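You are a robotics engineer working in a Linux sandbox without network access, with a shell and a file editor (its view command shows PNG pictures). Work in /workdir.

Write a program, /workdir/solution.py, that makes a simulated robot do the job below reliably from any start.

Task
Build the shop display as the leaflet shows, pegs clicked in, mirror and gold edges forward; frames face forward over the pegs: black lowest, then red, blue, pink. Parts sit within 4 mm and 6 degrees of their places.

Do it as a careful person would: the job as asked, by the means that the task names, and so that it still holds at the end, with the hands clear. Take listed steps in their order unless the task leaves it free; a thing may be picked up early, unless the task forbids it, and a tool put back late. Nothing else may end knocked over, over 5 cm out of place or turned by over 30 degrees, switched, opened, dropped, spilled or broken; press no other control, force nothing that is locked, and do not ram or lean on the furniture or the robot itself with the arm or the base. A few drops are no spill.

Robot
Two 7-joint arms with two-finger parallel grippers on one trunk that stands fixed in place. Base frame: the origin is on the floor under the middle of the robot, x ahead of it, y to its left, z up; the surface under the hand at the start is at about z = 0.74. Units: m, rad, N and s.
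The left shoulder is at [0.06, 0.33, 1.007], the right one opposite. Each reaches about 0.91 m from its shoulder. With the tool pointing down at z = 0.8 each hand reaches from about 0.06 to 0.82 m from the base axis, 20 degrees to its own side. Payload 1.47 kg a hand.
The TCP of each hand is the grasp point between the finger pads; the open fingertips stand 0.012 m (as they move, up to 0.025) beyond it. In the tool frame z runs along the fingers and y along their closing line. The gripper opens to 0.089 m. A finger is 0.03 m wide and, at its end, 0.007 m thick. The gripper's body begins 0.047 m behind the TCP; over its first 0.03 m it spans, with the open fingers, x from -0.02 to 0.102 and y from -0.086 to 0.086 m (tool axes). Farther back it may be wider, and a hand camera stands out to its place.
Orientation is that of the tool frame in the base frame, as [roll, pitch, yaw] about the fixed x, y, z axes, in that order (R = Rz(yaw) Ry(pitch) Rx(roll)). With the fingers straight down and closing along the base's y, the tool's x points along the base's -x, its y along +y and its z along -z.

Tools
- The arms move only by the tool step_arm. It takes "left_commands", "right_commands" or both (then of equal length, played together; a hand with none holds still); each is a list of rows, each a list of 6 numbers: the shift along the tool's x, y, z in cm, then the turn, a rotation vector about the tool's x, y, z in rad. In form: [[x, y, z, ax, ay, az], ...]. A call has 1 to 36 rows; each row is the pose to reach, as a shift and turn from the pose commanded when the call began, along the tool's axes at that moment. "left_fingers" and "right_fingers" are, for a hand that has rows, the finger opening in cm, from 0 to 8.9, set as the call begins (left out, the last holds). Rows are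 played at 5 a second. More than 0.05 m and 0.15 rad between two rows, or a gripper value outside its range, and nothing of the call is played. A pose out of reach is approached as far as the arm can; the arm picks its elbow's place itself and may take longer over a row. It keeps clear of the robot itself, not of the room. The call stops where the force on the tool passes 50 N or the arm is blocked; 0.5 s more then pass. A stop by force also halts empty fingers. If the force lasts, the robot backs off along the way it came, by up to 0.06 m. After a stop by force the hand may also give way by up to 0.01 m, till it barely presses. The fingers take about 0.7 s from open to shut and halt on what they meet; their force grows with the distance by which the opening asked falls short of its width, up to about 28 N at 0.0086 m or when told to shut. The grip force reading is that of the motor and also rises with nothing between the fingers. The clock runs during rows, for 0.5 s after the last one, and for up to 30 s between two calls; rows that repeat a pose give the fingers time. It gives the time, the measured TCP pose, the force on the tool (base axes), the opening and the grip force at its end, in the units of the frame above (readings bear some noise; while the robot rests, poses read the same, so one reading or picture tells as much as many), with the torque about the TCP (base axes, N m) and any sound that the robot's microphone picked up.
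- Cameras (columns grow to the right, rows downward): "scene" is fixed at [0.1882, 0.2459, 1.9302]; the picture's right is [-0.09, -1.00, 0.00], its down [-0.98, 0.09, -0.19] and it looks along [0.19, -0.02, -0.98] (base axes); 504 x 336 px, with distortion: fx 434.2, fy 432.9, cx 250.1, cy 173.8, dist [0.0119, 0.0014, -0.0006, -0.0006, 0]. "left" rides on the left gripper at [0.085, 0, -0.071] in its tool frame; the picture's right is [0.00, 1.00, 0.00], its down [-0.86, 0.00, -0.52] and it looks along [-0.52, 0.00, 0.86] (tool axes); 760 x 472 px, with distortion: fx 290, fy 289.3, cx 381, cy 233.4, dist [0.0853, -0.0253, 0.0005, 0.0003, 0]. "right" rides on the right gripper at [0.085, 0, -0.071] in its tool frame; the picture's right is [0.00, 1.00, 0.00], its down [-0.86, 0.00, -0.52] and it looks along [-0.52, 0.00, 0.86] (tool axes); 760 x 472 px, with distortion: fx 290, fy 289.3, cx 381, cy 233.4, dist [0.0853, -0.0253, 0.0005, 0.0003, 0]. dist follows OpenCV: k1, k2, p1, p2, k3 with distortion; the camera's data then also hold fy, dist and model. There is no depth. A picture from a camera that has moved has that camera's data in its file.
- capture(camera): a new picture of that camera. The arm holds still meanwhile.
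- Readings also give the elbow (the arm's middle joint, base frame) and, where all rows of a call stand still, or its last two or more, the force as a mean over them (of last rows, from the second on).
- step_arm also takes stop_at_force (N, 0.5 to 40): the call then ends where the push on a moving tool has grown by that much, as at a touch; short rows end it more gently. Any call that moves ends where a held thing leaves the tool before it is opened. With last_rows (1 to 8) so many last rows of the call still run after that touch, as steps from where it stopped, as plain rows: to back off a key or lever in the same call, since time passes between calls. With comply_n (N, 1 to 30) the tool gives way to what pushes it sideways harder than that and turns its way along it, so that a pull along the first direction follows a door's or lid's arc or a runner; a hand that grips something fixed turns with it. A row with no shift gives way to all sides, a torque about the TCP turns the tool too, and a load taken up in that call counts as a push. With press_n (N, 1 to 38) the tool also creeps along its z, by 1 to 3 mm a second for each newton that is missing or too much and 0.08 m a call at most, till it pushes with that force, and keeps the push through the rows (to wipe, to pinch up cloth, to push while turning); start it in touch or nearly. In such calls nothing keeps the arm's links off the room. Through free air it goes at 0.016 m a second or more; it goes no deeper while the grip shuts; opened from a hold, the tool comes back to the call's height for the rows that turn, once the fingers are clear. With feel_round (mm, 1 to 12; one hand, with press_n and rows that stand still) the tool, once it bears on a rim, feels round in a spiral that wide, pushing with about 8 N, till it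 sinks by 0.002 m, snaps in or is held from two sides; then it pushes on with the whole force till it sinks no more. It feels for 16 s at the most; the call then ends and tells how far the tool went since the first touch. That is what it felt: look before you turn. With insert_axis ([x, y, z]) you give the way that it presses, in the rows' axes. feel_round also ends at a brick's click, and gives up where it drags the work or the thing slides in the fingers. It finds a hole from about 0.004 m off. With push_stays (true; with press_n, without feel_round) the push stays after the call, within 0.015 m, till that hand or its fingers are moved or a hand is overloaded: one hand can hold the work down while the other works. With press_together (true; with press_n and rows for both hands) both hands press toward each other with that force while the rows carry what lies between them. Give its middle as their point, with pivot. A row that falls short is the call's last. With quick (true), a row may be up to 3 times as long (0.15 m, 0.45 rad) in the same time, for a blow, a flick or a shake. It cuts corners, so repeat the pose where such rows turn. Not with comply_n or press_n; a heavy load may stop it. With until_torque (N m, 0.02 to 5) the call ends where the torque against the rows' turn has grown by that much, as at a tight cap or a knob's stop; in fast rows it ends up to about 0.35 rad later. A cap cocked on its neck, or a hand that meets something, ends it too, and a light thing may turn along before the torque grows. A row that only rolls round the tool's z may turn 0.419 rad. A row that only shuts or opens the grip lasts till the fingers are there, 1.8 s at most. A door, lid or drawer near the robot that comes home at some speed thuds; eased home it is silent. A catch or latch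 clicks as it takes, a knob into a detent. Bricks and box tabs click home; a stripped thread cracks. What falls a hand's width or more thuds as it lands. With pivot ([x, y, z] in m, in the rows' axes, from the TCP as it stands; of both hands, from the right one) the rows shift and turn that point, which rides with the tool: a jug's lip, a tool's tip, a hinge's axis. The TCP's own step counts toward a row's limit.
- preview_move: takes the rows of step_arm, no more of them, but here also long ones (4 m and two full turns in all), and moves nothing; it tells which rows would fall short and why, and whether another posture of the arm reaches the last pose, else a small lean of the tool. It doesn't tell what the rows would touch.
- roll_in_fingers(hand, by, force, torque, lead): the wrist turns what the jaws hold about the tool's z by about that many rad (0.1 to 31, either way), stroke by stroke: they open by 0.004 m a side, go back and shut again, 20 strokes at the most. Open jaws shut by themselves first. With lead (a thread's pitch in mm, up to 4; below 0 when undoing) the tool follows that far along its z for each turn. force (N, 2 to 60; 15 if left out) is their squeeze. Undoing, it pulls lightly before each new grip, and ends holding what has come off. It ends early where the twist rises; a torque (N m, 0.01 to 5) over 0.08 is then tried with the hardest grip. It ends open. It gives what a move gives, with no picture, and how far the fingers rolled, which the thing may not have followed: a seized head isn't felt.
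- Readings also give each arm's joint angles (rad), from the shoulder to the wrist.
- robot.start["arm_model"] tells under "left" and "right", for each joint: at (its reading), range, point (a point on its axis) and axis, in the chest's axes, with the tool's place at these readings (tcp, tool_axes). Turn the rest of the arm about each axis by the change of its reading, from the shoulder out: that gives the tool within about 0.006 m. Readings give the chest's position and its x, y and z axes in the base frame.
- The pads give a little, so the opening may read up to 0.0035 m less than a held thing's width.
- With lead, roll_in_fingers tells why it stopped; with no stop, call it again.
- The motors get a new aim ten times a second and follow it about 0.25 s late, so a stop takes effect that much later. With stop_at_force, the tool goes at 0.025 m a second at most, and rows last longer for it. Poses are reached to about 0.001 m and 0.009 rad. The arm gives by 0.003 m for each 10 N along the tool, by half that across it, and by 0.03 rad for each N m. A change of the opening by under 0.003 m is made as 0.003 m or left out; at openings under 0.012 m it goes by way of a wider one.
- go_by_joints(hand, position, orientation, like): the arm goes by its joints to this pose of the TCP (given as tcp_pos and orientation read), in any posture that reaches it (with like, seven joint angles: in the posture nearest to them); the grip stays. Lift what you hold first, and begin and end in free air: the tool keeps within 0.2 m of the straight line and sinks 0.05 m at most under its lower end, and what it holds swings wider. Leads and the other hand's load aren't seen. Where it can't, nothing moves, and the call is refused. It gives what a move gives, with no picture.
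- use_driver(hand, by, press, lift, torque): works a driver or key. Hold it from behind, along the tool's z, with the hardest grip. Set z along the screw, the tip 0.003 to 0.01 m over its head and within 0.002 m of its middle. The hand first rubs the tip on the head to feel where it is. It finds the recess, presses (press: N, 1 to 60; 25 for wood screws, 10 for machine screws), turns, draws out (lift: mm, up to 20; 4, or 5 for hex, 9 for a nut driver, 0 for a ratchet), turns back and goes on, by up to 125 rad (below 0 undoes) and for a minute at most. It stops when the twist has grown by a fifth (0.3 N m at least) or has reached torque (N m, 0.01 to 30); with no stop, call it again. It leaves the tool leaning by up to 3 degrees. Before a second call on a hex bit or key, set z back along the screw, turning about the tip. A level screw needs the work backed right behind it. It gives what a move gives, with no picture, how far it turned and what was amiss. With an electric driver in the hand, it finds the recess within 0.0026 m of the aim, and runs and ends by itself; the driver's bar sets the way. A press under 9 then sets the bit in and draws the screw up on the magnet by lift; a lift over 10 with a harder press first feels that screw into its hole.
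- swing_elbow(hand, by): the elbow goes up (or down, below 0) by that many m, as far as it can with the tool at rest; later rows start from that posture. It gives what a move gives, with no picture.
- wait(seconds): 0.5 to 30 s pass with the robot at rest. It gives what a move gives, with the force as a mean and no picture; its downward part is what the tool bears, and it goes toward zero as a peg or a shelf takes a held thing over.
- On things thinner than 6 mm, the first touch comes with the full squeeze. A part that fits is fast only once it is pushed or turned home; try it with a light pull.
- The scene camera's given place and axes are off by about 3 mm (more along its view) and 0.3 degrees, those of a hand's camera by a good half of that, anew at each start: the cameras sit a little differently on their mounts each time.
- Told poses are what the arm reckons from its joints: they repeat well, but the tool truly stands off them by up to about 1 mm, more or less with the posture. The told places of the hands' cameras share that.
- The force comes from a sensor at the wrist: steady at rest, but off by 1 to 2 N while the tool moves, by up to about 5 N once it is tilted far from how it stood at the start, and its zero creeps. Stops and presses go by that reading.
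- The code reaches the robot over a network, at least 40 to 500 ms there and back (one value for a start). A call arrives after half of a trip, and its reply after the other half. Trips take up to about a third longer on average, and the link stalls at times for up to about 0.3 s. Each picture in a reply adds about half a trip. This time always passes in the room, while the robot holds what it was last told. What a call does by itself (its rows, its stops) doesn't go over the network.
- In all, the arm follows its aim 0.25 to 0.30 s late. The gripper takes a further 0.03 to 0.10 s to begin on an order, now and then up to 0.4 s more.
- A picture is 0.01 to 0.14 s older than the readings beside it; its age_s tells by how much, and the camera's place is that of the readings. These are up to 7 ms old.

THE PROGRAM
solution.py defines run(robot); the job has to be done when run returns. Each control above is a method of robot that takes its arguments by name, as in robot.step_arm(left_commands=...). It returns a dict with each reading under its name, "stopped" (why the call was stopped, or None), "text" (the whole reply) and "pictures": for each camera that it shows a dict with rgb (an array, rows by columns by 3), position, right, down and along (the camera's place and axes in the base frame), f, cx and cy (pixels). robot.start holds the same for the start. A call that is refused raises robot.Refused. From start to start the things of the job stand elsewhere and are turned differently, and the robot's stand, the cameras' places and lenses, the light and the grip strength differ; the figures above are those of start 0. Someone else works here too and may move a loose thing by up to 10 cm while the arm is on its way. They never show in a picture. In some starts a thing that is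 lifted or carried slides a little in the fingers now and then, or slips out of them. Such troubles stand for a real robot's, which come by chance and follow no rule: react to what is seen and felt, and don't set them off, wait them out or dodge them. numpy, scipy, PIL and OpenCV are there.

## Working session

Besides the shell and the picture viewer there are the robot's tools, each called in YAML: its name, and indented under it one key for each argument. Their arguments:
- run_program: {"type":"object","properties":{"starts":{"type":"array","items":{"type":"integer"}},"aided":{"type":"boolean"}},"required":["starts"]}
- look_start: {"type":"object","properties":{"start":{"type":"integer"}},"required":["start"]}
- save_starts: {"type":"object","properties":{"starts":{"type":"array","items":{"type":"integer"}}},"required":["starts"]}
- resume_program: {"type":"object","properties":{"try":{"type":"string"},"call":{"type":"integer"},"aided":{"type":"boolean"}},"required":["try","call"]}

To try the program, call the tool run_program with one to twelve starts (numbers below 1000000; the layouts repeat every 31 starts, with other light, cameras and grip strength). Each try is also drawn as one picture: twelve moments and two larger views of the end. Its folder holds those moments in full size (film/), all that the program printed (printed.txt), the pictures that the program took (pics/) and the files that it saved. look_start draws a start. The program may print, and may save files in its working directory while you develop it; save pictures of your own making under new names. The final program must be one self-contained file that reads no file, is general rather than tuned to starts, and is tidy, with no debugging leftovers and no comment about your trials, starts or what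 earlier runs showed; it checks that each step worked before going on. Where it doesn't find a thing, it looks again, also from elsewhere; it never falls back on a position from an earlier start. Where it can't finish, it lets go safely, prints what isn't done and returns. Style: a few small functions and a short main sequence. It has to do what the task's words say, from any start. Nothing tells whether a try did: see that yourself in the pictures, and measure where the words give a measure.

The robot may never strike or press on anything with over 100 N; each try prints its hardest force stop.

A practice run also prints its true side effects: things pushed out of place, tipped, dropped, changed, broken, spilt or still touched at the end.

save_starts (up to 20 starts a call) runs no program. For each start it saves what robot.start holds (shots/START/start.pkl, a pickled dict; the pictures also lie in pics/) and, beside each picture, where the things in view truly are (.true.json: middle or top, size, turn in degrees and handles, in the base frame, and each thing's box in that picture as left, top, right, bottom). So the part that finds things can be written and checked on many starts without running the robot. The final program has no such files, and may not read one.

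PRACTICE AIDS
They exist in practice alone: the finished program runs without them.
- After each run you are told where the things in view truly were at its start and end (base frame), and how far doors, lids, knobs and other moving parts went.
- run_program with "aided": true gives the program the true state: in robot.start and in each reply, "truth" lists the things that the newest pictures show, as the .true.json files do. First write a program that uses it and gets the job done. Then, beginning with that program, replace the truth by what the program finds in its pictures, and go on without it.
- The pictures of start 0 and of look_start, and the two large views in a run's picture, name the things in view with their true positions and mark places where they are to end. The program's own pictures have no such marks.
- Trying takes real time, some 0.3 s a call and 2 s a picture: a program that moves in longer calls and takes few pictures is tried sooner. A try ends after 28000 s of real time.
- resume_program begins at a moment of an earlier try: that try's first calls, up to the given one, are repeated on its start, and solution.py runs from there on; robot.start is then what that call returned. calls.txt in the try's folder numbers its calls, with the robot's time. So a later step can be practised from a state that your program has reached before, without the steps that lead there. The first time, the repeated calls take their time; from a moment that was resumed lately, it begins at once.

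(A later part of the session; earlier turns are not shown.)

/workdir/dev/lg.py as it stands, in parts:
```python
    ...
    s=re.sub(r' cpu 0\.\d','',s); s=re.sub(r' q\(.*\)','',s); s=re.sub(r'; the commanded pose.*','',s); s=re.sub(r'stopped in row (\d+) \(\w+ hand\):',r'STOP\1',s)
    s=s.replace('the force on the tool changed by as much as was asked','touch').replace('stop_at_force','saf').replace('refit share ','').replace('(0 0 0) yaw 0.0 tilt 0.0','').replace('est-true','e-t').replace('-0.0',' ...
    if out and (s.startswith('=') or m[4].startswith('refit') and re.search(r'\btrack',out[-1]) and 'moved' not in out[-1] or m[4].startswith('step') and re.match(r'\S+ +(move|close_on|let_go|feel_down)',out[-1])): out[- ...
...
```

```bash
cd /workdir && python dev/lg.py 020_0 257 500 | grep -v "^[0-9]* *fit share" | cut -c1-250 | sed 's/ yaw [-0-9.]* tilt [0-9.]* step/ step/' | head -230
```

```text
257    step r n=20  -> (336.8 241.8 815.9) F(-0.4 -0.1 -0.7) w25.2 
258   track peg@(321 241 746) 0.73 of 125 moved (-0.8 -0.1 0) (0 0 -0.5) = 1 (330 242 746) yaw -87.6 tilt 90 | e-t (-1.2 0.3 -0.7) yaw -89.0 tilt 90
259   step r n=11 saf=6 -> (335.8 241.5 765.9) F(-0.4 0.2 -0.5) w25.2
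260   track peg@(320 241 746) 0.55 of 107 moved (0.3 0.5 0) (0 -0.3 -1.3) = 1 (330 242 746) yaw -89.0 tilt 90 | e-t (-0.9 0.8 -0.7) yaw -89.0 tilt 90
260   close_on right peg@(320 242 746) step r n=2 fingers=0 -> (335.7 241.5 765.7) F(-0.6 0.1 -0.4) w12.7 step r n=6  -> (335.8 241.9 806.0) F(-0.3 0 -0.8) w12.7
262  hand_over plan 10 right grasp at(0 0 -6) z(0.00 -1.00 0.00) x(0.00 00 -1.00) w13 > left grasp at(0 0 15) z(0.00 00 -1.00) x(0.00 -1.00 0.00) w13
262   move right (600 -243 826) step r n=20  -> (600.2 -242.6 828.5) F(1.2 -0.5 -0.4) w12.7 
263   take_over right left grasp at(0 0 15) z(0.00 00 -1.00) x(0.00 -1.00 0.00) w13
263    track_held right
264    move left (575 -189 879) yaw 115.6 tilt 144.9 0.025 step l n=27 fingers=2.5 -> (600 -179.2 876.5) F(0.1 0.4 -0.3) w24.7  step r n=2 fingers=0 -> (600.2 -242.7 828.4) F(1.0 -0.7 -0.6) w12.7
267    0.57 of 116 moved (0 0 -1.7) (-0.8 -0.9 0.1)
267    reach_in right left
268     step l n=11 saf=5 -> (583.1 -204.5 852.7) F(0.2 0.4 -0.4) w24.7
269     step l n=7 saf=3 -> (584.6 -208.0 848.6) F(0.2 0.7 -0.3) w24.7 STOP7 touch (hand on the other arm)
270     step l n=3 saf=8 -> (583.4 -206.8 847.3) F(0.4 0.8 -0.4) w24.7 = 1
270    close_on left peg@(590 -221 828) step l n=2 fingers=0 -> (583.0 -207.1 847.5) F(-1.0 0.5 0.1) w12.7
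271   let_go right step r n=2 fingers=2.0 -> (601.0 -243.8 827.6) F(1.1 -0.6 -0.5) w19.5 step r n=5  -> (618.2 -281.1 857.2) F(1.2 -0.6 -0.6) w19.5 step l n=2 fingers=0 -> (583.4 -207.3 847.4) F(0.2 0.7 -0.5) w12.7
274  insert left seat peg (0 -88 42) (0 0 0) yaw 30 tilt 0.0
274   move right (300 -620 1120) step r n=17  -> (297.2 -617.3 1122.3) F(-0.3 0.3 -0.6) w19.5 
275   straighten right
276    go_b r n=0  -> (296.8 -617.0 1122.2) F(-0.3 0.2 -0.6) w19.5
276   move left (422 200 849) step l n=36  -> (451.8 172.4 883.1) F(0.3 0.9 -0.5) w12.7  step l n=6  -> (421.0 199.8 848.6) F(0.3 0.6 -0.2) w12.7
278   track_held left
279    look_at 0.164
279     move right (340 209 845) step r n=36  -> (389.2 -38.8 959.1) F(-0.2 1.0 -1.5) w19.5  step r n=17  -> (339.8 209.8 845.0) F(0.8 0.3 -1.3) w19.5 
282    0.42 of 226 moved (-0.3 0.3 1.0) (1.8 -3.2 0)
282    move right (300 -620 1120) step r n=36  -> (121.4 162.5 924.3) F(0.7 0.3 -0.8) w19.5 right hand out of reach, approached as far as the arm can: row 7 (row 7: the arm would meet the robot's body; short by 0.016 m and 0.017 
284     TROUBLE the right hand found no way =  (422 201 814) yaw -59.5 tilt 3.9 | e-t (-1.8 -0.5 0.6) yaw -93.0 tilt 0
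284    track plinth@(511 201 750) 0.004 0.57 of 335 moved (1.4 0.1 0) (0 0 -0.6) = 1 (512 201 740) yaw -90.1 tilt 0 | e-t (0 0.7 0) yaw -90 tilt 0
284   misfit 10.03 (0.5 -2.2 32.0) (3.3 2.1 0.5)
285   step l n=7 saf=5 -> (423.9 201.7 833.7) F(0.3 0.3 -0.5) w12.7 STOP7 touch
285   track_held left 0
286    track plinth@(512 201 750) 0.004 0.51 of 140 moved (0.2 -0.3 -0.4) (0 0 0.1) = 1 (512 200 740) yaw -90 tilt 0 | e-t (0.2 0.5 -0.4) yaw -90 tilt 0
286   misfit 5.53 (-0.8 -0.5 17.7) (0.3 0.3 0.2)
287   step l n=3  -> (423.1 201.6 849.4) F(0.2 0.5 -0.5) w12.7
287   move right (300 -620 1120) step r n=36  -> (292.3 -620.1 1119.8) F(-0.7 0.3 -0.4) w19.5  step r n=1  -> (292.5 -620.1 1119.9) F(-0.5 0.3 -0.3) w19.5
289   straighten right
290    go_b r n=0  -> (292.8 -620.5 1120.0) F(-0.7 0.4 -0.3) w19.5
290   move left (425 201 847) step l n=3  -> (424.4 200.9 847.4) F(0.1 0.6 -0.5) w12.7
291   track_held left
292    look_at 0.164
292     move right (273 162 920) step r n=30  -> (272.0 161.4 919.4) F(0.4 -0.2 -0.8) w19.5 
294    0.43 of 204 moved (1.0 0.7 -1.3) (-2.9 4.5 0.1)
294    move right (300 -620 1120) step r n=28  -> (299.8 -620.1 1120.4) F(-0.5 0.1 -0.5) w19.5  =  (423 200 812) yaw -60 tilt 5.6 | e-t (7.3 -2.0 29.0) yaw 22.0 tilt 90
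295    track plinth@(512 200 750) 0.004 0.56 of 354 moved (1.0 0.7 0.1) (0 0 0.2) = 1 (513 201 740) yaw -89.8 tilt 0 | e-t (1.3 1.2 0.1) yaw -90 tilt 0
295   misfit 9.22 (-0.1 -0.1 29.5) (-4.6 -3.1 -0.3)
296   step l n=8 saf=5 -> (422.8 198.8 831.7) F(0.4 1.0 -0.3) w12.7 STOP8 touch
296   track_held left 0
297    track plinth@(513 201 750) 0.004 0.54 of 145 moved (-1.4 -0.4 -0.3) (0 0 -0.1) = 1 (512 201 740) yaw -89.9 tilt 0 | e-t (-0.1 0.8 -0.3) yaw -90 tilt 0
297   misfit 4.58 (0.7 1.6 14.5) (-0.2 -0.4 -0.4)
298   step l n=10 saf=4 -> (420.9 199.2 818.8) F(0.5 0.3 0.2) w12.7 STOP10 touch
298   track_held left 0
299    track plinth@(512 201 750) 0.004 0.48 of 116 moved (-0.2 -0.2 -0.3) (0 0 -0.3) = 1 (512 201 740) yaw -90.1 tilt 0 | e-t (-0.3 0.6 -0.3) yaw -90 tilt 0
299   misfit 0.41 (0.3 -0.2 1.3) (0 0.1 0.3)
299   let_go left step l n=2 fingers=2.0 -> (420.2 200.2 818.7) F(-0.2 0.8 -0.3) w19.5 step l n=5  -> (419.9 199.3 868.8) F(0 0.8 -0.3) w19.5
301  click_in left seat peg (0 -88 42) 0
302   step l n=6 fingers=0 -> (423.0 201.6 833.5) F(0.1 0.8 -0.4) w0.0
303   step l n=17 saf=24 -> (425.9 199.6 829.1) F(-1.7 1.0 4.0) w0 STOP11 touch
304   step l n=14 saf=39 -> (427.9 198.6 829.4) F(-2.9 1.9 5.7) w0 STOP12 touch
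305   step l n=14 saf=40 -> (429.1 197.8 828.1) F(-3.6 1.9 6.3) w0 STOP13 touch
306   step l n=4 fingers=3.0 -> (423.8 201.7 865.9) F(0 0.4 -0.4) w29.9 = 1
306 bring seat peg (0 -38 70)
306  best_plan peg@(344 311 746) = plan 10.1 left grasp at(0 0 -6) z(0.00 -1.00 0.00) x(0.00 00 -1.00) w13 > right grasp at(0 0 15) z(0.00 00 -1.00) x(0.00 1.00 00) w13 cpu 2.0
306  take_hold peg@(344 311 746) left grasp at(0 0 -6) z(0.00 -1.00 0.00) x(0.00 00 -1.00) w13
306   move left (360 312 816) yaw 4.8 tilt 180 0.025 step l n=28 fingers=2.5 -> (360.9 312.3 814.8) F(0 0.6 -0.2) w24.7 
308   track peg@(344 311 746) 0.72 of 137 moved (0.9 -0.1 0) (0.1 -0.1 3.2) = 1 (355 312 746) yaw -82.0 tilt 90 | e-t (1.0 0.5 0.3) yaw -173.0 tilt 90
309   step l n=13 saf=6 -> (361.2 313.5 765.2) F(0.3 0.6 0.6) w24.7
310   track peg@(345 311 746) 0.52 of 106 moved (0.1 0 0) (0 -0.3 0.8) = 1 (355 312 746) yaw -81.2 tilt 90 | e-t (1.1 0.5 0.3) yaw -173.0 tilt 90
310   close_on left peg@(345 310 746) step l n=2 fingers=0 -> (361.1 313.5 765.3) F(-0.2 0.5 0.0) w12.7 step l n=6  -> (361.4 313.7 804.7) F(-0.5 0.4 -0.4) w12.7
312  hand_over plan 10.1 left grasp at(0 0 -6) z(0.00 -1.00 0.00) x(0.00 00 -1.00) w13 > right grasp at(0 0 15) z(0.00 00 -1.00) x(0.00 1.00 00) w13
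312   move left (611 -162 924) step l n=18  -> (611.1 -160.9 923.7) F(-0.1 0.5 -0.4) w12.7 
313   take_over left right grasp at(0 0 15) z(0.00 00 -1.00) x(0.00 1.00 00) w13
313    track_held left
314    move right (598 -223 969) yaw 96.7 tilt 138.7 0.025 step r n=19  -> (600.3 -224.1 970.5) F(0.5 -0.8 -0.5) w19.5  step r n=2 fingers=2.5 -> (600.2 -224.2 970.5) F(0.3 -0.6 -0.3) w24.4 step l n=2 fingers=0 -> (611.4 -161.0 923.7) F(-0.1 0.5 -0.8
318    0.72 of 58 moved (0.1 1.7 0.1) (-0.1 0 0.1)
318    reach_in left right
319     step r n=7 saf=5 -> (603.8 -203.6 947.9) F(0.3 -0.5 -0.6) w24.4
320     step r n=8 saf=3 -> (605.8 -198.8 940.7) F(0.1 -1.2 0.4) w24.4 STOP8 touch (hand on the other arm)
321     step r n=1 saf=8 -> (605.6 -198.4 941.7) F(0.7 -0.5 -0.5) w24.4 = 1
321    close_on right peg@(611 -183 923) step r n=2 fingers=0 -> (605.5 -198.4 941.7) F(0.3 -0.9 -0.5) w12.7
322   let_go left step l n=2 fingers=2.0 -> (611.8 -159.6 921.9) F(-0.1 0.2 -0.1) w19.2 step l n=5  -> (607.8 -120.6 953.7) F(0 0.3 -0.1) w19.2 step r n=2 fingers=0 -> (605.5 -198.2 941.6) F(0.6 -0.5 -0.4) w12.7
325  insert right seat peg (0 -38 70) (0 0 0) yaw 150 tilt 0.0
325   move left (300 620 1120) step l n=25  -> (298.6 620.4 1120.4) F(0.2 0.3 -0.2) w19.2 
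326   move right (473 201 875) step r n=15  -> (473.7 201.5 874.4) F(-0.6 -0.2 -0.3) w12.7 
327   track_held right
328    look_at 0.164
328     move left (310 153 892) step l n=36  -> (144.1 305.9 1060.9) F(-0.2 0.7 0.0) w19.2 left hand out of reach, approached as far as the arm can: row 26 (row 26: the arm would meet the robot's body; short by 0.006 m and 0.122
331      TROUBLE the left hand found no way
331     move left (563 294 937) step l n=26  -> (562.9 295.0 937.5) F(0 0.1 -0.2) w19.2 
333    0.35 of 100 moved (0.1 -0.1 -0.4) (1.5 2.2 -0.1)
333    move left (300 620 1120) step l n=16  -> (299.3 620.5 1119.8) F(-0.2 0.3 0.1) w19.2  =  (474 202 839) yaw 59.8 tilt 2.4 | e-t (-0.8 0.3 -1.4) yaw 163.0 tilt 1
334    track plinth@(512 201 750) 0.004 0.67 of 365 moved (-0.6 0 0) (0 0 0.2) = 1 (511 201 740) yaw -89.9 tilt 0 | e-t (-0.9 0.6 0) yaw -90 tilt 0
334   misfit 9.14 (-0.9 1.1 29.2) (-1.8 1.7 -0.3)
335   step r n=6 saf=5 -> (471.7 202.2 854.5) F(-1.0 -0.3 0.0) w12.7
335   track_held right 0
336    track plinth@(511 201 750) 0.004 0.62 of 180 moved (0.6 -0.5 -0.4) (0 0 0.1) = 1 (512 200 740) yaw -89.8 tilt 0 | e-t (-0.3 0.1 -0.4) yaw -90 tilt 0
336   misfit 3.04 (-1.6 -0.2 9.6) (0.4 0.1 0)
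337   step r n=8 saf=4 -> (472.7 201.3 849.6) F(-0.9 -0.4 -0.3) w12.7 STOP8 touch
337   feel_down right 12 step r n=5 press_n=12 feel_round=3 -> (471.0 202.2 846.4) F(0.9 -0.7 7.2) w12.7 step r n=1  -> (471.0 201.4 846.3) F(2.0 0.1 3.6) w12.7
339   track_held right 0
340    track plinth@(512 200 750) 0.004 0.59 of 167 moved (-0.2 0.2 -0.2) (0 0 0) = 1 (511 200 740) yaw -89.8 tilt 0 | e-t (-0.6 0.3 -0.2) yaw -90 tilt 0
340   misfit 0.42 (-0.3 -0.6 1.2) (0.5 0.1 -0.1)
340   let_go right step r n=2 fingers=2.0 -> (471.1 201.2 846.3) F(-1.0 -0.2 -0.4) w19.5 step r n=5  -> (468.4 201.3 893.2) F(-1.5 -0.3 -0.6) w19.5
342  click_in right seat peg (0 -38 70) 0
343   step r n=6 fingers=0 -> (470.3 200.6 859.6) F(-1.1 -0.3 -0.1) w0.0
344   step r n=17 saf=24 -> (472.1 204.5 858.0) F(-1.7 -0.8 2.1) w0 STOP14 touch
345   step r n=14 saf=39 -> (474.3 205.5 856.9) F(-9.9 -6.5 34.9) w0.0
346   step r n=1 saf=40 -> (474.4 205.5 856.9) F(-9.8 -6.4 34.7) w0.0
347   step r n=6 fingers=3.0 -> (474.1 200.3 893.3) F(-0.8 -0.1 -0.5) w29.9 = 1
347 bring seat peg (0 12 98)
347  best_plan peg@(728 -33 746) = plan 15.4 left grasp at(0 0 11) z(0.00 -0.91 -0.42) x(0.00 0.42 -0.91) w13 spot (694 -133 746) yaw -143.4 tilt 90.0
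347  take_hold peg@(728 -33 746) left grasp at(0 0 11) z(0.00 -0.91 -0.42) x(0.00 0.42 -0.91) w13
347   move right (300 -620 1120) step r n=28  -> (300.2 -619.5 1120.1) F(-1.0 -0.2 -0.5) w29.9 
348   move left (726 -33 820) yaw 18.4 tilt 155.0 0.029 step l n=26  -> (727.3 -32.1 820.2) F(-0.2 0.4 -0.6) w19.2  step l n=2 fingers=2.9 -> (727.3 -31.9 820.1) F(-0.2 0.4 -0.3) w29.1
351   track peg@(728 -33 746) 0.71 of 170 moved (0 -0.8 0) (0 -0.1 -4.5) = 1 (738 -31 746) yaw -76.1 tilt 90 | e-t (254.2 -233.3 -74.7) yaw 160 tilt 0
352   step l n=14 saf=6 -> (727.5 -32.5 770.1) F(0 0.8 -0.2) w29.1
353   track peg@(728 -33 746) 0.53 of 134 moved (0.2 0.3 -0.1) (0 -0.2 1.6) = 1 (738 -30 746) yaw -74.5 tilt 90 | e-t (254.5 -233.0 -74.7) yaw 160 tilt 0
353   close_on left peg@(728 -33 746) step l n=2 fingers=0 -> (727.5 -32.6 770.3) F(0 0.6 0.2) w12.7 step l n=6  -> (727.7 -32.8 810.7) F(-0.2 0.1 -0.2) w12.7
355  put_down left (694 -133 746) yaw -143.4 tilt 90.0
355   move left (687 -124 805) step l n=15  -> (688.6 -122.9 806.4) F(0 0.6 -0.1) w12.7 
356   track_held left
358   step l n=12 saf=3 -> (688.9 -127.1 779.4) F(0 0.1 -0.3) w12.7
359   step l n=5 saf=3 -> (689.5 -127.1 771.3) F(0 0.4 0.1) w12.7
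359   let_go left step l n=2 fingers=2.0 -> (689.1 -127.3 770.8) F(0 0.2 -0.2) w19.5 step l n=5  -> (688.8 -127.2 820.8) F(0 0.6 -0.4) w19.5
362   track peg@(688 -125 746) 0.70 of 152 moved (0.2 0.5 0) (-0.1 -0.1 -0.2) = 1 (694 -133 746) yaw -143.4 tilt 90 | e-t (213.9 -324.4 -74.7) yaw 160 tilt 0
362 bring seat peg (0 12 98)
362  best_plan peg@(688 -124 746) = plan 10 right grasp at(0 0 -6) z(0.00 -1.00 0.00) x(0.00 00 -1.00) w13 > left grasp at(0 0 15) z(0.00 00 -1.00) x(0.00 -1.00 0.00) w13 cpu 1.4
362  take_hold peg@(688 -124 746) right grasp at(0 0 -6) z(0.00 -1.00 0.00) x(0.00 00 -1.00) w13
362   move left (300 620 1120) step l n=28  -> (297.7 619.2 1118.5) F(0.3 0.3 -0.5) w19.5 
363   move right (697 -137 816) yaw -53.4 tilt 180 0.025 step r n=23 fingers=2.5 -> (697.7 -137.7 814.4) F(-1.2 -0.4 -0.3) w24.7 
365   track peg@(688 -124 746) 0.69 of 125 moved (-0.7 0.9 0) (-0.1 -0.2 -0.6) = 1 (693 -132 746) yaw -144.0 tilt 90 | e-t (213.2 -323.5 -74.7) yaw 160 tilt 0
366   step r n=11 saf=6 -> (696.9 -136.4 765.8) F(-1.6 0.1 1.5) w24.7
367   track peg@(687 -123 746) 0.51 of 113 moved (0.9 -0.1 0) (-0.1 -0.1 0.8) = 1 (694 -132 746) yaw -143.2 tilt 90 | e-t (214.2 -323.6 -74.7) yaw 160 tilt 0
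367   close_on right peg@(688 -124 746) step r n=2 fingers=0 -> (696.9 -136.8 765.8) F(-1.3 -0.6 2.3) w12.7 step r n=6  -> (696.3 -136.2 804.4) F(-1.0 -0.3 -0.8) w12.7
369  hand_over plan 10 right grasp at(0 0 -6) z(0.00 -1.00 0.00) x(0.00 00 -1.00) w13 > left grasp at(0 0 15) z(0.00 00 -1.00) x(0.00 -1.00 0.00) w13
369   move right (448 -206 845) step r n=11  -> (447.6 -206.3 843.9) F(0.2 -0.7 -0.4) w12.7 
370   take_over right left grasp at(0 0 15) z(0.00 00 -1.00) x(0.00 -1.00 0.00) w13
370    track_held right
371    move left (440 -135 874) yaw 113.1 tilt 127.4 0.025 step l n=26  -> (441.4 -135.0 874.5) F(0.4 0.6 -0.6) w19.5  step l n=2 fingers=2.5 -> (441.3 -135.0 874.6) F(0.5 0.4 -0.5) w24.7 step r n=2 fingers=0 -> (447.9 -206.2 843.8) F(0.4 -0.7 -0.4) 
375    0.51 of 97 moved (-0.7 -0.1 -0.2) (0.4 -0.6 0.3)
375    reach_in right left
376     step l n=7 saf=5 -> (441.4 -158.8 856.6) F(0.4 0.7 -0.3) w24.7
377     step l n=8 saf=3 -> (442.9 -164.8 852.3) F(0.1 1.0 -0.1) w24.7 STOP8 touch (hand on the other arm)
378     step l n=1 saf=8 -> (439.8 -163.7 851.1) F(0.4 0.6 -0.4) w24.7 = 1
378    close_on left peg@(442 -183 836) step l n=2 fingers=0 -> (440.8 -163.8 851.3) F(1.1 1.8 -0.4) w12.7
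379   let_go right step r n=2 fingers=2.0 -> (447.8 -207.8 843.4) F(-0.1 -0.7 -0.4) w19.5 step r n=5  -> (460 -236.9 881.9) F(-0.3 -0.5 -0.6) w19.5 step l n=2 fingers=0 -> (440.4 -164.3 851.4) F(0.1 0.4 -0.4) w12.7
382  insert left seat peg (0 12 98) (0 0 0) yaw 120 tilt 0.0
382   move right (300 -620 1120) step r n=16  -> (299.1 -619.5 1121.1) F(-0.7 0.1 -0.6) w19.5 
383   move left (524 200 904) step l n=29  -> (522.7 200.8 903.4) F(-0.1 0.4 -0.3) w12.7 
384   track_held left
385    look_at 0.164
385     TROUBLE no place to look from =  (523 200 868) yaw 30.2 tilt 0.4 | e-t (49.0 0.4 57.1) yaw 160 tilt 0
385    track plinth@(511 200 750) 0.004 0.68 of 194 moved (0 0.7 -0.2) (0 0 0) = 1 (511 201 740) yaw -89.8 tilt 0 | e-t (-0.5 1.0 -0.2) yaw -90 tilt 0
385   misfit 9.32 (0.6 -0.3 29.8) (-0.3 0.3 -0.1)
386   step l n=5 saf=5 -> (521.8 202.1 882.9) F(0 0.6 -0.7) w12.7
386   track_held left 0
387    track plinth@(511 201 750) 0.004 0.63 of 173 moved (-0.1 -0.3 -0.5) (0 0 0) = 1 (511 201 739) yaw -89.9 tilt 0 | e-t (-0.7 0.7 -0.5) yaw -90 tilt 0
387   misfit 3.06 (-0.9 -1.0 9.7) (0.2 0.2 -0.1)
388   step l n=8 saf=4 -> (522.6 201.4 879.4) F(-0.1 0.6 -0.2) w12.7 STOP7 touch
388   feel_down left 12 step l n=5 press_n=12 feel_round=3 -> (523.9 200.9 873.3) F(0.5 0.3 0.2) w12.7 STOP5 it sank and bears again, or is held from two sides
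389   track_held left 0
390    track plinth@(511 201 749) 0.004 0.58 of 152 moved (-0.1 1.0 -0.2) (0 0 0.3) = 1 (511 202 740) yaw -89.6 tilt 0 | e-t (-0.8 1.8 -0.2) yaw -90 tilt 0
390   misfit 0.85 (2.3 1.5 -0.3) (0.6 -0.2 -0.2)
390   let_go left step l n=2 fingers=2.0 -> (523.9 200.8 873.2) F(-0.1 0.4 -0.5) w19.5 step l n=5  -> (523.4 201.0 923.2) F(-0.2 0.5 -0.6) w19.5
392  click_in left seat peg (0 12 98) 1 = 1
392 seek peg@(417 205 790)
392  look_at 0.312
392   move left (422 232 985) step l n=10  -> (422.0 232.5 984.9) F(-0.3 0.7 -0.2) w19.5 
394  look_at 0.312
394   move left (417 276 974) step l n=33  -> (417.7 276.7 974.0) F(0.2 0.5 -0.6) w19.5 
396  find share 0.74 of 316
396  look_at 0.164
396   move left (306 134 843) step l n=14  -> (305.9 133.5 842.9) F(0 0.7 -0.4) w19.5 
398  look_at 0.164
398   move left (319 99 843) step l n=30  -> (318.4 99.0 842.7) F(-0.4 0.6 -0.5) w19.5 
400  track peg@(319 111 750) 0.74 of 387 moved (-1.6 -1.8 -2.9) (-5.0 -13.4 1.5) = 1 (326 104 746) yaw -122.9 tilt 82.2 | e-t (-0.5 -0.4 0.2) yaw 61.0 tilt 90
400 bring seat peg (0 62 126)
400  best_plan peg@(317 110 747) = plan inf 
400  unblock peg@(317 110 747)
400   set_aside header@(312 24 760)
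400    take_hold header@(312 24 760) left grasp at(0 0 30) z(0.00 0.00 -1.00) x(1.00 0.00 0.00) w12
400     move left (312 24 828) yaw -99.1 tilt 180 0.024 step l n=11  -> (312.4 24.0 828.7) F(-0.2 0.5 -0.2) w19.5  step l n=2 fingers=2.4 -> (312.4 24.0 828.7) F(-0.1 0.6 -0.3) w23.7
403     track header@(312 24 760) 0.87 of 34 moved (0.8 0.5 -0.1) (0 0 0.0) = 1 (313 24 740) yaw -99.1 tilt 0 | e-t (0.3 0.3 0.0) yaw -99.0 tilt 0
404     step l n=11 saf=6 -> (313.1 24.6 778.5) F(0.1 0.9 -0.6) w23.7
405     track header@(313 24 760) 0.60 of 34 moved (0.1 -0.2 -0.1) (0 0 -0.2) = 1 (313 24 740) yaw -99.3 tilt 0 | e-t (0.4 0.1 0.0) yaw -99.0 tilt 0
405     close_on left header@(313 24 760) step l n=2 fingers=0 -> (313.6 24.7 778.6) F(0 0.9 -0.1) w12.0 step l n=6  -> (313.1 24.6 819.3) F(-0.2 0.5 -0.4) w0 STOP6 the held thing left the tool
408    wait r n=0 seconds=1 -> (299.4 -619.3 1121.0) F(-0.7 -0.2 -0.9) w19.5
408    TROUBLE the header slipped out of the fingers
408 empty_hands
408 seek header@(313 24 760)
408  look_at 0.312
408   move left (334 35 984) step l n=11  -> (334.2 35.2 984.6) F(0.1 0.5 -0.7) w0 
410  look_at 0.312
410   move left (414 184 906) step l n=16  -> (413.5 184.2 905.5) F(0.1 0.3 -0.8) w0 
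412  find share 0.84 of 90
412  look_at 0.228
412   move left (290 34 896) step l n=21  -> (289.5 33.8 895.2) F(-0.3 0.7 -0.5) w0 
414  look_at 0.228
414   move left (357 -21 893) step l n=16  -> (356.9 -20.5 892.3) F(-0.1 0.6 -0.5) w0 
416  track header@(331 23 757) 0.89 of 81 moved (-0.3 -0.6 -0.9) (0 -0.7 0.1) = 1 (347 20 767) yaw -98.2 tilt 122.4 | e-t (0.3 0.1 -0.1) yaw -98.0 tilt 57
416 bring seat peg (0 62 126)
416  best_plan peg@(317 110 747) = plan 20 right grasp at(0 0 11) z(-0.16 -0.91 0.39) x(-0.34 0.42 0.84) w13 lean spot (663 -66 746) yaw 33.4 tilt 90.0
416  take_hold peg@(317 110 747) right grasp at(0 0 11) z(-0.16 -0.91 0.39) x(-0.34 0.42 0.84) w13 lean
416   move left (300 620 1120) step l n=22  -> (299.7 619.7 1120.1) F(0.1 0.6 -0.7) w0 
417   move right (323 108 820) yaw 123.5 tilt 147.6 0.029 step r n=32  -> (323.9 107.7 817.0) F(-0.2 -0.7 -0.5) w19.5  step r n=2 fingers=2.9 -> (324.2 107.6 817.0) F(-0.1 -0.6 -0.6) w28.3
420   track peg@(317 110 747) 0.75 of 179 moved (0.2 -0.7 -8.9) (-4.7 -1.3 3.3) = 1 (327 104 738) yaw -119.9 tilt 85.8 | e-t (-0.3 -1.0 -8.7) yaw 61.0 tilt 90
420   track header@(330 22 756) 0.62 of 22 moved (-0.9 -0.3 -1.0) (-0.2 0.1 -0.5) = 1 (346 19 766) yaw -98.7 tilt 122.4 | e-t (-0.6 -0.2 -1.1) yaw -98.0 tilt 57
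420   TROUBLE there is no room round the peg
420 empty_hands
420 bring seat peg (0 62 126)
420  best_plan peg@(318 109 738) = plan inf 
420  unblock peg@(318 109 738)
420   TROUBLE the hands can not get at the peg
420 empty_hands
420 bring seat peg (0 62 126)
420  best_plan peg@(318 109 738) = plan inf 
420  unblock peg@(318 109 738)
420   TROUBLE the hands can not get at the peg
420 empty_hands
420 bring seat peg (0 62 126)
420  best_plan peg@(318 109 738) = plan inf 
420  unblock peg@(318 109 738)
420   TROUBLE the hands can not get at the peg
420 empty_hands
420 GAVE UP peg
420 bring seat mirror (0 109 124)
420  best_plan mirror@(545 46 800) = plan 0 left grasp at(0 0 88) z(0.00 0.00 -1.00) x(1.00 0.00 0.00) w4
420  take_hold mirror@(545 46 800) left grasp at(0 0 88) z(0.00 0.00 -1.00) x(1.00 0.00 0.00) w4
420   move right (300 -620 1120) step r n=25  -> (297.9 -618.4 1123.9) F(-0.3 -0.1 -0.6) w28.3 
421   move left (545 46 892) yaw -0.1 tilt 180 0.016 step l n=21  -> (544.0 46.3 891.6) F(0.3 0.2 -0.4) w0  step l n=2 fingers=1.6 -> (544.0 46.3 891.6) F(0 0.4 -0.6) w16.1
```

```bash
cd /workdir && grep -h -E "stop_at_force=(24|39|40)|snap" runs/020*/log.txt | sed 's/the force on the tool changed by as much as was asked//; s/the commanded pose now lies on the row.s line, as far along as the tool got//' | cut -c1-200; grep -l snap runs/01*/log.txt runs/01*/printed.txt 2>/dev/null
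```

```text
   350 #172   step r n=17 stop_at_force=24 -> (429.5 205.3 825.0) F(0.3 -0.4 1.5) w0.0 stopped in row 17 (right hand): ; 
   353 #173   step r n=12 stop_at_force=39 -> (429.9 206.2 824.4) F(3.8 -1.1 25.3) w0.0 
   354 #174   step r n=1 stop_at_force=40 -> (429.9 206.2 824.4) F(3.7 -1.3 25.3) w0.0 
   651 #303   step l n=17 stop_at_force=24 -> (425.9 199.6 829.1) F(-1.7 1.0 4.0) w0.0 stopped in row 11 (left hand): ; 
   654 #304   step l n=14 stop_at_force=39 -> (427.9 198.6 829.4) F(-2.9 1.9 5.7) w0.0 stopped in row 12 (left hand): ; 
   657 #305   step l n=14 stop_at_force=40 -> (429.1 197.8 828.1) F(-3.6 1.9 6.3) w0.0 stopped in row 13 (left hand): ; 
   763 #344   step r n=17 stop_at_force=24 -> (472.1 204.5 858.0) F(-1.7 -0.8 2.1) w0.0 stopped in row 14 (right hand): ; 
   767 #345   step r n=14 stop_at_force=39 -> (474.3 205.5 856.9) F(-9.9 -6.5 34.9) w0.0 
   767 #346   step r n=1 stop_at_force=40 -> (474.4 205.5 856.9) F(-9.8 -6.4 34.7) w0.0 
   474 #210   step r n=17 stop_at_force=24 -> (544.5 128.0 830.6) F(-0.7 -1.5 2.5) w0.0 stopped in row 14 (right hand): ; 
   478 #211   step r n=15 stop_at_force=39 -> (545.7 129.6 828.9) F(-8.0 -6.6 37.0) w0.0 
   478 #212   step r n=1 stop_at_force=40 -> (545.7 129.6 828.9) F(-7.8 -6.7 37.0) w0.0 
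   594 #264   step r n=16 stop_at_force=24 -> (493.8 129.8 858.3) F(-0.7 -1.4 2.8) w0.0 stopped in row 13 (right hand): ; 
   597 #265   step r n=14 stop_at_force=39 -> (495.5 132.5 856.9) F(-8.7 -6.7 37.7) w0.0 
   598 #266   step r n=1 stop_at_force=40 -> (495.6 132.7 856.9) F(-8.7 -6.4 37.8) w0.0 
   345 #172   step l n=17 stop_at_force=24 -> (493.6 202.2 828.6) F(0.0 -0.3 3.2) w0.0 stopped in row 12 (left hand): ; 
   348 #173   step l n=14 stop_at_force=39 -> (494.2 202.4 827.4) F(-2.0 1.2 5.3) w0.0 stopped in row 13 (left hand): ; 
   562 #262   step l n=17 stop_at_force=24 -> (544.7 200.3 857.5) F(-0.3 -0.1 2.6) w0.0 stopped in row 11 (left hand): ; 
   566 #263   step l n=14 stop_at_force=39 -> (546.1 201.1 856.1) F(-3.2 0.5 4.6) w0.0 stopped in row 13 (left hand): ; 
   704 #315   step l n=17 stop_at_force=24 -> (591.4 197.2 879.6) F(-1.2 -0.7 2.8) w0.0 stopped in row 13 (left hand): ; 
   708 #316   step l n=12 stop_at_force=39 -> (592.8 197.5 879.3) F(-0.9 -0.3 3.6) w0.0 stopped in row 12 (left hand): ; 
   710 #317   step l n=11 stop_at_force=40 -> (592.8 197.9 879.0) F(-16.1 -1.8 37.0) w0.0 
runs/010_start0/log.txt
runs/010_start28/log.txt
```

```bash
cd /workdir && python dev/lg.py 020_0 421 500 | grep -v "^[0-9]* *fit share" | cut -c1-220 | sed 's/ yaw [-0-9.]* tilt [0-9.]* step/ step/; s/ F([^)]*)//g' | grep -v "move right (300\|move left (300" | head -90
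```

```text
421    step r n=25  -> (297.9 -618.4 1123.9) w28.3 
421   move left (545 46 892) yaw -0.1 tilt 180 0.016 step l n=21  -> (544.0 46.3 891.6) w0  step l n=2 fingers=1.6 -> (544.0 46.3 891.6) w16.1
424   track mirror@(545 46 800) 0.74 of 38 moved (1.6 -0.5 0.1) (0 0 0.1) = 1 (546 46 744) yaw 0 tilt 0 | e-t (1.2 -0.2 0.1) yaw 0 tilt 0
425   step l n=11 saf=6 -> (545.9 46.0 841.9) w16.1
426   track mirror@(546 46 800) 0.63 of 32 moved (0.4 0 0.0) (0 0 -0.1) = 1 (547 46 744) yaw -0.1 tilt 0 | e-t (1.6 -0.2 0.1) yaw 0 tilt 0
426   close_on left mirror@(547 46 800) step l n=2 fingers=0 -> (545.7 46.0 842.0) w3.9 step l n=6  -> (546.3 46.3 882.5) w3.9
428  insert left seat mirror (0 109 124) 
428   move left (620 203 1022) step l n=19  -> (620.6 203.7 1022.2) w3.9 
429   track_held left
430    track plinth@(511 202 750) 0.004 0.75 of 225 moved (0.4 -0.2 0.0) (0 0 -0.1) = 1 (512 202 740) yaw -89.8 tilt 0 | e-t (-0.4 1.5 0.0) yaw -90 tilt 0
430   misfit 18.86 (-1.3 0 60.3) (0.1 0.1 0.1)
431   step l n=5 saf=5 -> (620 202.5 1000.2) w3.9
431   track_held left 0
432    track plinth@(512 202 750) 0.004 0.72 of 224 moved (0 -0.1 -0.1) (0 0 0.1) = 1 (512 201 740) yaw -89.7 tilt 0 | e-t (-0.4 1.4 -0.1) yaw -90 tilt 0
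432   misfit 12.00 (0.2 -0.5 38.4) (0 0.1 0.2)
433   step l n=22 saf=4 -> (620.9 203.0 972.0) w3.9 STOP19 touch
433   feel_down left 12 step l n=5 press_n=12 feel_round=3 -> (620 204.7 971.8) w3.9 step l n=1  -> (619.8 205.6 972.1) w3.9
435   track_held left 0
436    track plinth@(512 201 750) 0.004 0.72 of 209 moved (0 0.9 0) (0 0 0.1) = 1 (512 202 740) yaw -89.6 tilt 0 | e-t (-0.4 2.3 0) yaw -90 tilt 0
436   misfit 3.27 (-1.7 -0.4 10.3) (0.6 0 0)
436   track_held left 1
437    look_at 0.256
437     move right (467 111 1115) step r n=24  -> (465.8 111.4 1110.8) w28.3 
439    0.53 of 95 moved (0.1 1.4 0.8) (-0.2 -0.1 0.0)
440    track plinth@(512 202 750) 0.004 0.70 of 499 moved (0.4 -0.3 0.1) (0 0 0.0) = 1 (512 202 740) yaw -89.5 tilt 0 | e-t (0 2.1 0.1) yaw -90 tilt 0
440   misfit 3.61 (-3.2 -0.8 11.1) (0.7 -0.2 -0.1)
441   step l n=9  -> (617.8 206.1 1017.7) w3.9 
441   move left (621 202 1021) step l n=5  -> (619.5 202.4 1017.0) w3.9
442   track_held left
443    track plinth@(512 202 750) 0.004 0.75 of 230 moved (-0.5 -0.5 0) (0 0 -0.2) = 1 (511 202 740) yaw -89.7 tilt 0 | e-t (-0.6 1.5 0) yaw -90 tilt 0
443   misfit 17.29 (0.4 -1.3 55.3) (-0.1 0 0.0)
444   step l n=5 saf=5 -> (620.6 203.2 1000.3) w3.9
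444   track_held left 0
445    track plinth@(511 202 750) 0.004 0.75 of 224 moved (-0.1 0.4 0) (0 0 0) = 1 (511 202 740) yaw -89.7 tilt 0 | e-t (-0.7 1.9 0) yaw -90 tilt 0
445   misfit 12.08 (-0.2 -0.1 38.6) (-0.2 0.1 0.1)
446   step l n=22 saf=4 -> (621.3 203.0 971.7) w3.9 STOP19 touch
446   feel_down left 12 step l n=5 press_n=12 feel_round=3 -> (620.2 205.6 971.7) w3.9 step l n=1  -> (619.8 205.5 971.7) w3.9
448   track_held left 0
449    track plinth@(511 202 750) 0.004 0.72 of 208 moved (0.4 0.5 -0.1) (0 0 0.1) = 1 (512 202 740) yaw -89.6 tilt 0 | e-t (-0.3 2.4 -0.1) yaw -90 tilt 0
449   misfit 3.21 (-1.6 -0.4 10.1) (0.8 0 -0.1)
449   track_held left 1
450    look_at 0.256
450     move right (445 174 982) step r n=28  -> (440.2 175.0 978.3) w28.3 
452    0.37 of 86 moved (0 0.5 1.0) (1.0 0 0.0)
453    track plinth@(512 202 750) 0.004 0.68 of 339 moved (0.5 -0.3 0.8) (0 0 0) = 1 (512 202 741) yaw -89.6 tilt 0 | e-t (0.3 2.1 0.8) yaw -90 tilt 0
453   misfit 3.24 (-2.3 -1.0 10.1) (0.8 1.0 -0.1)
454   step l n=8  -> (618.5 205.4 1012.5) w3.9 
454   move left (621 204 1022) step l n=5  -> (619.8 204.8 1017.5) w3.9
455   track_held left
456    track plinth@(512 202 751) 0.004 0.75 of 226 moved (-0.6 -0.3 0) (0 0 -0.2) = 1 (512 202 740) yaw -89.9 tilt 0 | e-t (-0.4 1.8 0) yaw -90 tilt 0
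456   misfit 17.80 (-1.7 -0.8 56.9) (0.1 -0.1 0.1)
457   step l n=4 saf=5 -> (621.0 202.4 999.4) w3.9
457   track_held left 0
458    track plinth@(512 202 750) 0.004 0.74 of 221 moved (0 -0.3 -0.1) (0 0 0.1) = 1 (512 202 740) yaw -89.8 tilt 0 | e-t (-0.4 1.6 -0.1) yaw -90 tilt 0
458   misfit 12.14 (0.6 0.4 38.8) (0.1 -0.1 -0.3)
459   step l n=22 saf=4 -> (621.3 202.2 962.9) w3.9 STOP22 touch
459   feel_down left 12 step l n=5 press_n=12 feel_round=3 -> (621.1 200.5 961.7) w3.9 step l n=1  -> (621.1 200.7 961.7) w3.9
461   track_held left 0
462    track plinth@(512 202 750) 0.004 0.74 of 196 moved (0.2 -0.2 0.0) (0 0 0.0) = 1 (512 201 740) yaw -89.8 tilt 0 | e-t (-0.2 1.4 0.0) yaw -90 tilt 0
462   misfit 0.74 (2.1 0.5 0.9) (0.3 0.2 -0.1)
462   let_go left step l n=2 fingers=1.1 -> (620 201.1 958.9) w10.9 step l n=5  -> (620.1 201.4 1008.6) w10.9
465  confirm seat mirror (0 109 124) mirror@(621 200 921)
465   look_at 0.256
465    move left (521 205 1075) step l n=18  -> (520.6 204.5 1072.0) w10.9 
467   sits_right seat mirror (0 109 124) mirror@(621 200 921)
467     track plinth@(512 201 750) 0.004 0.69 of 342 moved (0.3 -0.2 0.1) (0 0 -0.2) = 1 (512 201 740) yaw -90 tilt 0 | e-t (0.2 1.2 0.1) yaw -90 tilt 0
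467    0.69 of 157 moved (1.0 1.2 -0.6) (-0.1 -0.9 0)
467    misfit 0.33 (0.2 1.0 0.2) (1.1 0.1 0.0) = 1 (623 201 864) yaw -89.9 tilt 1.1 | e-t (1.3 -0.2 0.3) yaw -90 tilt 0
467 bring seat header (0 109 224)
467  best_plan header@(329 22 755) = plan inf 
467  unblock header@(329 22 755)
467   TROUBLE the hands can not get at the header
467 empty_hands
467 bring seat header (0 109 224)
467  best_plan header@(329 22 755) = plan inf 
467  unblock header@(329 22 755)
467   TROUBLE the hands can not get at the header
467 empty_hands
467 bring seat header (0 109 224)
467  best_plan header@(329 22 755) = plan inf 
467  unblock header@(329 22 755)
467   TROUBLE the hands can not get at the header
467 empty_hands
467 GAVE UP header
467 bring seat name plate (0 -116 10)
467  best_plan name plate@(544 -26 763) = plan 4.9 right grasp at(0 0 30) z(0.00 0.00 -1.00) x(1.00 0.00 0.00) w4
467  take_hold name plate@(544 -26 763) right grasp at(0 0 30) z(0.00 0.00 -1.00) x(1.00 0.00 0.00) w4
468   move right (544 -26 847) yaw -0.1 tilt 180 0.016 step r n=22 fingers=1.6 -> (541.7 -26.1 844.4) w15.6 
470   track name plate@(544 -26 763) 0.74 of 36 moved (-0.2 0.1 0) (0 0 0.1) = 1 (544 -26 746) yaw 0 tilt 0 | e-t (-0.8 0.5 0) yaw 0 tilt 0
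471   step r n=11 saf=6 -> (544.3 -25.5 796.5) w15.6
```

```bash
cd /workdir && python dev/lg.py 020_22 23 110 | grep -v "^[0-9]* *fit share" | cut -c1-200 | sed 's/ yaw [-0-9.]* tilt [0-9.]* step/ step/; s/ F([^)]*)//g' | grep -v "move right (300\|move left (300\|look_at\|track_held left 0$\|track_held left$" | head -100
```

```text
23    step l n=2 fingers=0 -> (576.6 308.0 851.1) w5.1
24  step l n=6  -> (577.0 308.1 891.6) w4.8
24  insert left seat side panel (78 9 8) 
24   move left (393 209 893) step l n=34  -> (392.8 209.1 892.8) w4.8 
26    track plinth@(457 129 750) 0.004 0.58 of 39 moved (-1.6 -0.5 -0.1) (0 0 0.4) = 1 (455 129 740) yaw 88.9 tilt 0 | e-t (0.3 0.7 -0.1) yaw 89.0 tilt 0
26   misfit 11.48 (1.2 -1.5 36.7) (0.2 -0.2 -0.3)
27   step l n=6 saf=5 -> (390.9 208.0 872.2) w4.8
28    track plinth@(455 129 750) 0.004 0.55 of 38 moved (0.8 -0.2 0) (0 0 0.0) = 1 (456 128 740) yaw 89.0 tilt 0 | e-t (1.2 0.5 0) yaw 89.0 tilt 0
28   misfit 5.08 (0.4 1.1 16.2) (-0.2 0.1 -0.2)
29   step l n=10 saf=4 -> (391.7 207.4 865.2) w4.8 STOP7 touch
29   feel_down left 12 step l n=5 press_n=12 feel_round=3 -> (387.9 206.6 857.5) w4.8 STOP5 it sank and bears again, or is held from two sides
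31    track plinth@(456 128 750) 0.004 0.57 of 40 moved (-1.0 -0.5 -0.1) (0 0 -0.2) = 1 (455 128 740) yaw 88.8 tilt 0 | e-t (0.2 0 -0.1) yaw 89.0 tilt 0
31   misfit 1.72 (-0.5 3.6 2.9) (-1.8 -0.3 -0.1)
31   track_held left 1
32     move right (412 87 979) step r n=23  -> (412.6 87.7 980.2) w88.8 
34    0.76 of 130 moved (4.7 -0.1 4.1) (0.2 -0.8 0)
35    track plinth@(455 128 750) 0.004 0.63 of 83 moved (1.6 -0.4 0.2) (0 0 0) = 1 (457 128 740) yaw 88.8 tilt 0 | e-t (1.8 -0.4 0.2) yaw 89.0 tilt 0
35   misfit 3.12 (-0.1 0.6 6.6) (-2.6 -0.5 0)
36   step l n=6  -> (387.7 207.2 892.8) w4.8
36   move left (390 207 892) step l n=3  -> (390.1 207.1 891.6) w4.8
38     move right (403 52 1000) step r n=22  -> (403.0 52.4 1001.2) w88.8 
40    0.71 of 169 moved (-0.3 0.1 0.1) (0.1 -0.3 -0.1)
41    track plinth@(457 128 750) 0.004 0.64 of 147 moved (-0.4 1.1 0.2) (0 0 -0.6) = 1 (456 129 740) yaw 88.2 tilt 0 | e-t (1.4 0.7 0.2) yaw 89.0 tilt 0
41   misfit 11.92 (-1.1 0.4 38.1) (-0.4 -0.1 0.4)
42   step l n=5 saf=5 -> (390.9 208.8 870.4) w4.8
43    track plinth@(456 129 750) 0.004 0.53 of 37 moved (0 -0.4 -0.1) (0 0 0.8) = 1 (456 128 740) yaw 89.0 tilt 0 | e-t (1.4 0.3 -0.1) yaw 89.0 tilt 0
43   misfit 5.22 (0.8 1.4 16.6) (0.1 -0.1 -0.9)
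44   step l n=11 saf=4 -> (391.7 207.1 864.2) w4.8 STOP7 touch
44   feel_down left 12 step l n=5 press_n=12 feel_round=3 -> (381.6 207.2 858.4) w5.1 STOP5 it sank and bears again, or is held from two sides
46    track plinth@(456 128 750) 0.004 0.55 of 37 moved (-1.3 -0.2 -0.1) (0 0 -0.1) = 1 (455 128 740) yaw 88.8 tilt 0 | e-t (0.2 0.1 -0.1) yaw 89.0 tilt 0
46   misfit 4.02 (-0.4 9.0 9.2) (-2.0 -0.3 -0.5)
46   track_held left 1
47     move right (413 93 990) step r n=23  -> (414.4 93.4 991.8) w88.8 
49    0.67 of 126 moved (5.0 -0.1 2.3) (0.2 -2.9 0.1)
50    track plinth@(455 128 750) 0.004 0.61 of 86 moved (1.5 -0.4 0.4) (0 0 -0.1) = 1 (457 128 740) yaw 88.7 tilt 0 | e-t (1.7 -0.2 0.4) yaw 89.0 tilt 0
50   misfit 5.48 (-0.2 5.7 10.8) (-4.9 -0.5 -0.2)
51   step l n=6  -> (381.8 206.7 891.6) w4.8
51   move left (390 207 891) step l n=4  -> (390.1 207.2 890.3) w4.8
53    track plinth@(457 128 750) 0.004 0.56 of 35 moved (-1.7 1.0 -0.1) (0 0 0.2) = 1 (455 129 740) yaw 88.9 tilt 0 | e-t (0 0.8 -0.1) yaw 89.0 tilt 0
53   misfit 11.55 (-1.6 -0.4 36.9) (0 0.2 -1.0)
54   step l n=5 saf=5 -> (389.5 207.5 870.0) w4.8
55    track plinth@(455 129 750) 0.004 0.56 of 38 moved (0 -0.5 -0.1) (0 0 0) = 1 (455 128 740) yaw 88.9 tilt 0 | e-t (0.1 0.3 -0.1) yaw 89.0 tilt 0
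55   misfit 4.93 (-0.3 2.6 15.5) (-0.2 0.3 -0.5)
56   step l n=12 saf=4 -> (392.7 207.0 862.5) w4.8 STOP9 touch
56   feel_down left 12 step l n=5 press_n=12 feel_round=3 -> (384.9 208.4 855.8) w5.1 step l n=1  -> (383.5 208.5 856.4) w5.1
59    track plinth@(455 128 750) 0.004 0.46 of 36 moved (-0.2 -0.4 -0.1) (0 0 -0.2) = 1 (455 128 740) yaw 88.7 tilt 0 | e-t (0.8 -0.1 -0.1) yaw 88.0 tilt 0
59   misfit 2.74 (-0.3 8.4 2.6) (-1.0 0.2 -1.5)
59   track_held left 1
60     move right (509 80 941) step r n=23  -> (509.8 81.5 946.2) w88.8 
62    0.65 of 123 moved (4.9 0.6 7.5) (-0.2 -3.7 0.6)
63    track plinth@(455 128 750) 0.004 0.57 of 78 moved (0.8 1.5 0.1) (0 0 -0.7) = 1 (456 129 740) yaw 88.1 tilt 0 | e-t (1.6 1.4 0.1) yaw 88.0 tilt 0
63   misfit 5.07 (-1.2 5.2 9.8) (-4.7 0.2 -0.2)
64   step l n=6  -> (380.7 210.2 890.6) w4.8
64   move left (391 209 889) step l n=4  -> (388.1 210.1 889.0) w4.8
66     move right (460 55 976) step r n=22  -> (460.9 56.1 980.2) w88.8 
68    0.70 of 143 moved (0.2 -0.3 0.8) (0.1 -0.1 -0.4)
69    track plinth@(456 129 750) 0.004 0.62 of 102 moved (-1.0 0.8 0.2) (0 0 -0.4) = 1 (455 130 740) yaw 87.7 tilt 0 | e-t (1.6 2.2 0.2) yaw 88.0 tilt 0
69   misfit 12.00 (-3.1 2.1 38.2) (0 -0.2 -2.9)
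70   step l n=6 saf=5 -> (390.1 210 867.4) w4.8
71    track plinth@(455 130 750) 0.004 0.45 of 25 moved (-1.5 -1.6 -0.1) (0 0 0.5) = 1 (453 129 740) yaw 88.2 tilt 0 | e-t (0.1 0.6 -0.1) yaw 88.0 tilt 0
71   misfit 5.30 (-1.6 0.4 16.9) (0 -0.4 -3.7)
72   step l n=11 saf=4 -> (389.8 208.2 863.9) w4.8 STOP6 touch
72   feel_down left 12 step l n=5 press_n=12 feel_round=3 -> (390.5 210 854.3) w4.8 STOP5 it sank and bears again, or is held from two sides
74    track plinth@(453 129 750) 0.004 0.56 of 34 moved (0 0.5 -0.1) (0 0 -0.3) = 1 (453 129 740) yaw 88.0 tilt 0 | e-t (0.2 0 -0.1) yaw 88.0 tilt 0
74   misfit 2.21 (0.5 0.4 5.3) (-1.5 0.2 -0.4)
74   track_held left 1
75     move right (439 30 948) step r n=21  -> (437.8 31.7 951.2) w88.8 
77    0.65 of 122 moved (4.3 -0.2 1.6) (0.2 -1.3 0.0)
78    track plinth@(453 129 750) 0.004 0.53 of 97 moved (2.2 1.3 0.2) (0 0 -0.6) = 1 (455 130 740) yaw 87.3 tilt 0 | e-t (2.3 1.3 0.2) yaw 88.0 tilt 0
78   misfit 3.18 (-0.9 -0.8 6.4) (-2.8 -0.1 0.3)
79   step l n=6  -> (390.5 210.1 888.9) w4.8
79   move left (391 211 889) step l n=3  -> (390.9 211.5 888.4) w4.8
81     move right (479 23 956) step r n=21  -> (479.7 23.7 959.7) w88.8 
83    0.72 of 145 moved (-0.5 0.3 0) (0 -0.1 0.2)
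84    track plinth@(455 130 750) 0.004 0.65 of 129 moved (-0.1 -0.6 0.3) (0 0 0.1) = 1 (455 130 740) yaw 87.4 tilt 0 | e-t (2.3 0.7 0.3) yaw 88.0 tilt 0
84   misfit 11.63 (0.9 0.7 37.2) (0.1 0.1 -0.2)
85   step l n=6 saf=5 -> (391.1 210.3 867.7) w4.8
86    track plinth@(455 130 750) 0.004 0.44 of 25 moved (-1.5 1.1 0) (0 0 0.6) = 1 (454 131 740) yaw 88.0 tilt 0 | e-t (0.8 1.8 0) yaw 88.0 tilt 0
86   misfit 5.31 (-1.6 0.6 16.9) (0.2 0.1 -0.9)
87   step l n=12 saf=4 -> (391.8 210.6 851.1) w5.1 STOP12 touch
88    track plinth@(454 131 750) 0.004 0.54 of 34 moved (0 -2.2 -0.2) (0 0 -0.1) = 1 (454 129 740) yaw 87.9 tilt 0 | e-t (0.8 -0.4 -0.2) yaw 88.0 tilt 0
88   misfit 0.66 (1.3 1.3 -1.1) (0 0.5 -0.3)
88   let_go left step l n=2 fingers=1.2 -> (391.5 211.0 851.2) w12.0 step l n=5  -> (392.4 211.5 901.6) w12.0
91  confirm seat side panel (78 9 8) side panel@(446 208 822)
91    move left (404 60 945) step l n=17  -> (403.4 60.8 944.5) w12.0 
93   sits_right seat side panel (78 9 8) side panel@(446 208 822)
93     track plinth@(454 129 750) 0.004 0.63 of 88 moved (-0.6 0.8 0.0) (0 0 0.1) = 1 (453 129 740) yaw 88.0 tilt 0 | e-t (0.2 0.4 0.0) yaw 88.0 tilt 0
93    0.68 of 219 moved (0.6 -1.8 0.1) (-0.4 0.1 0.7)
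93    misfit 0.56 (-1.3 -0.1 -1.2) (0 0.8 0.3) = 1 (447 205 747) yaw 88.3 tilt 0.8 | e-t (0 -0.6 -1.2) yaw 178.0 tilt 0
93 bring seat side panel (-78 9 8)
93  best_plan side panel@(524 361 819) = plan 1.0 left grasp at(0 20 78) z(0.00 00 -1.00) x(0.00 -1.00 0.00) w5
93  take_hold side panel@(524 361 819) left grasp at(0 20 78) z(0.00 00 -1.00) x(0.00 -1.00 0.00) w5
93   move left (544 359 874) yaw 174.1 tilt 180 0.017 step l n=36  -> (556.1 350.3 946.7) w12.0  step l n=4  -> (542.8 359.7 874.8) w12.0 step l n=2 fingers=1.7 -> (54
97   track side panel@(524 361 819) 0.77 of 80 moved (-0.2 0 -0.1) (0 0 0.0) = 1 (524 361 744) yaw -95.9 tilt 0 | e-t (-0.3 -0.6 -0.5) yaw -6.0 tilt 0
98   step l n=11 saf=6 -> (543.1 359.7 824.4) w16.8
99   track side panel@(524 361 819) 0.59 of 56 moved (0.8 -0.2 0.0) (0 0 0.0) = 1 (524 361 744) yaw -95.8 tilt 0 | e-t (0.5 -0.7 -0.5) yaw -6.0 tilt 0
100   step l n=1 saf=6 -> (544.2 359.7 824.9) w16.8
100   close_on left side panel@(525 361 819) step l n=2 fingers=0 -> (544.1 359.6 824.8) w4.8 step l n=6  -> (544.2 359.8 864.6) w4.8
102  insert left seat side panel (-78 9 8) 
102   move left (422 52 867) step l n=29  -> (422.1 53.0 867.0) w4.8 
```

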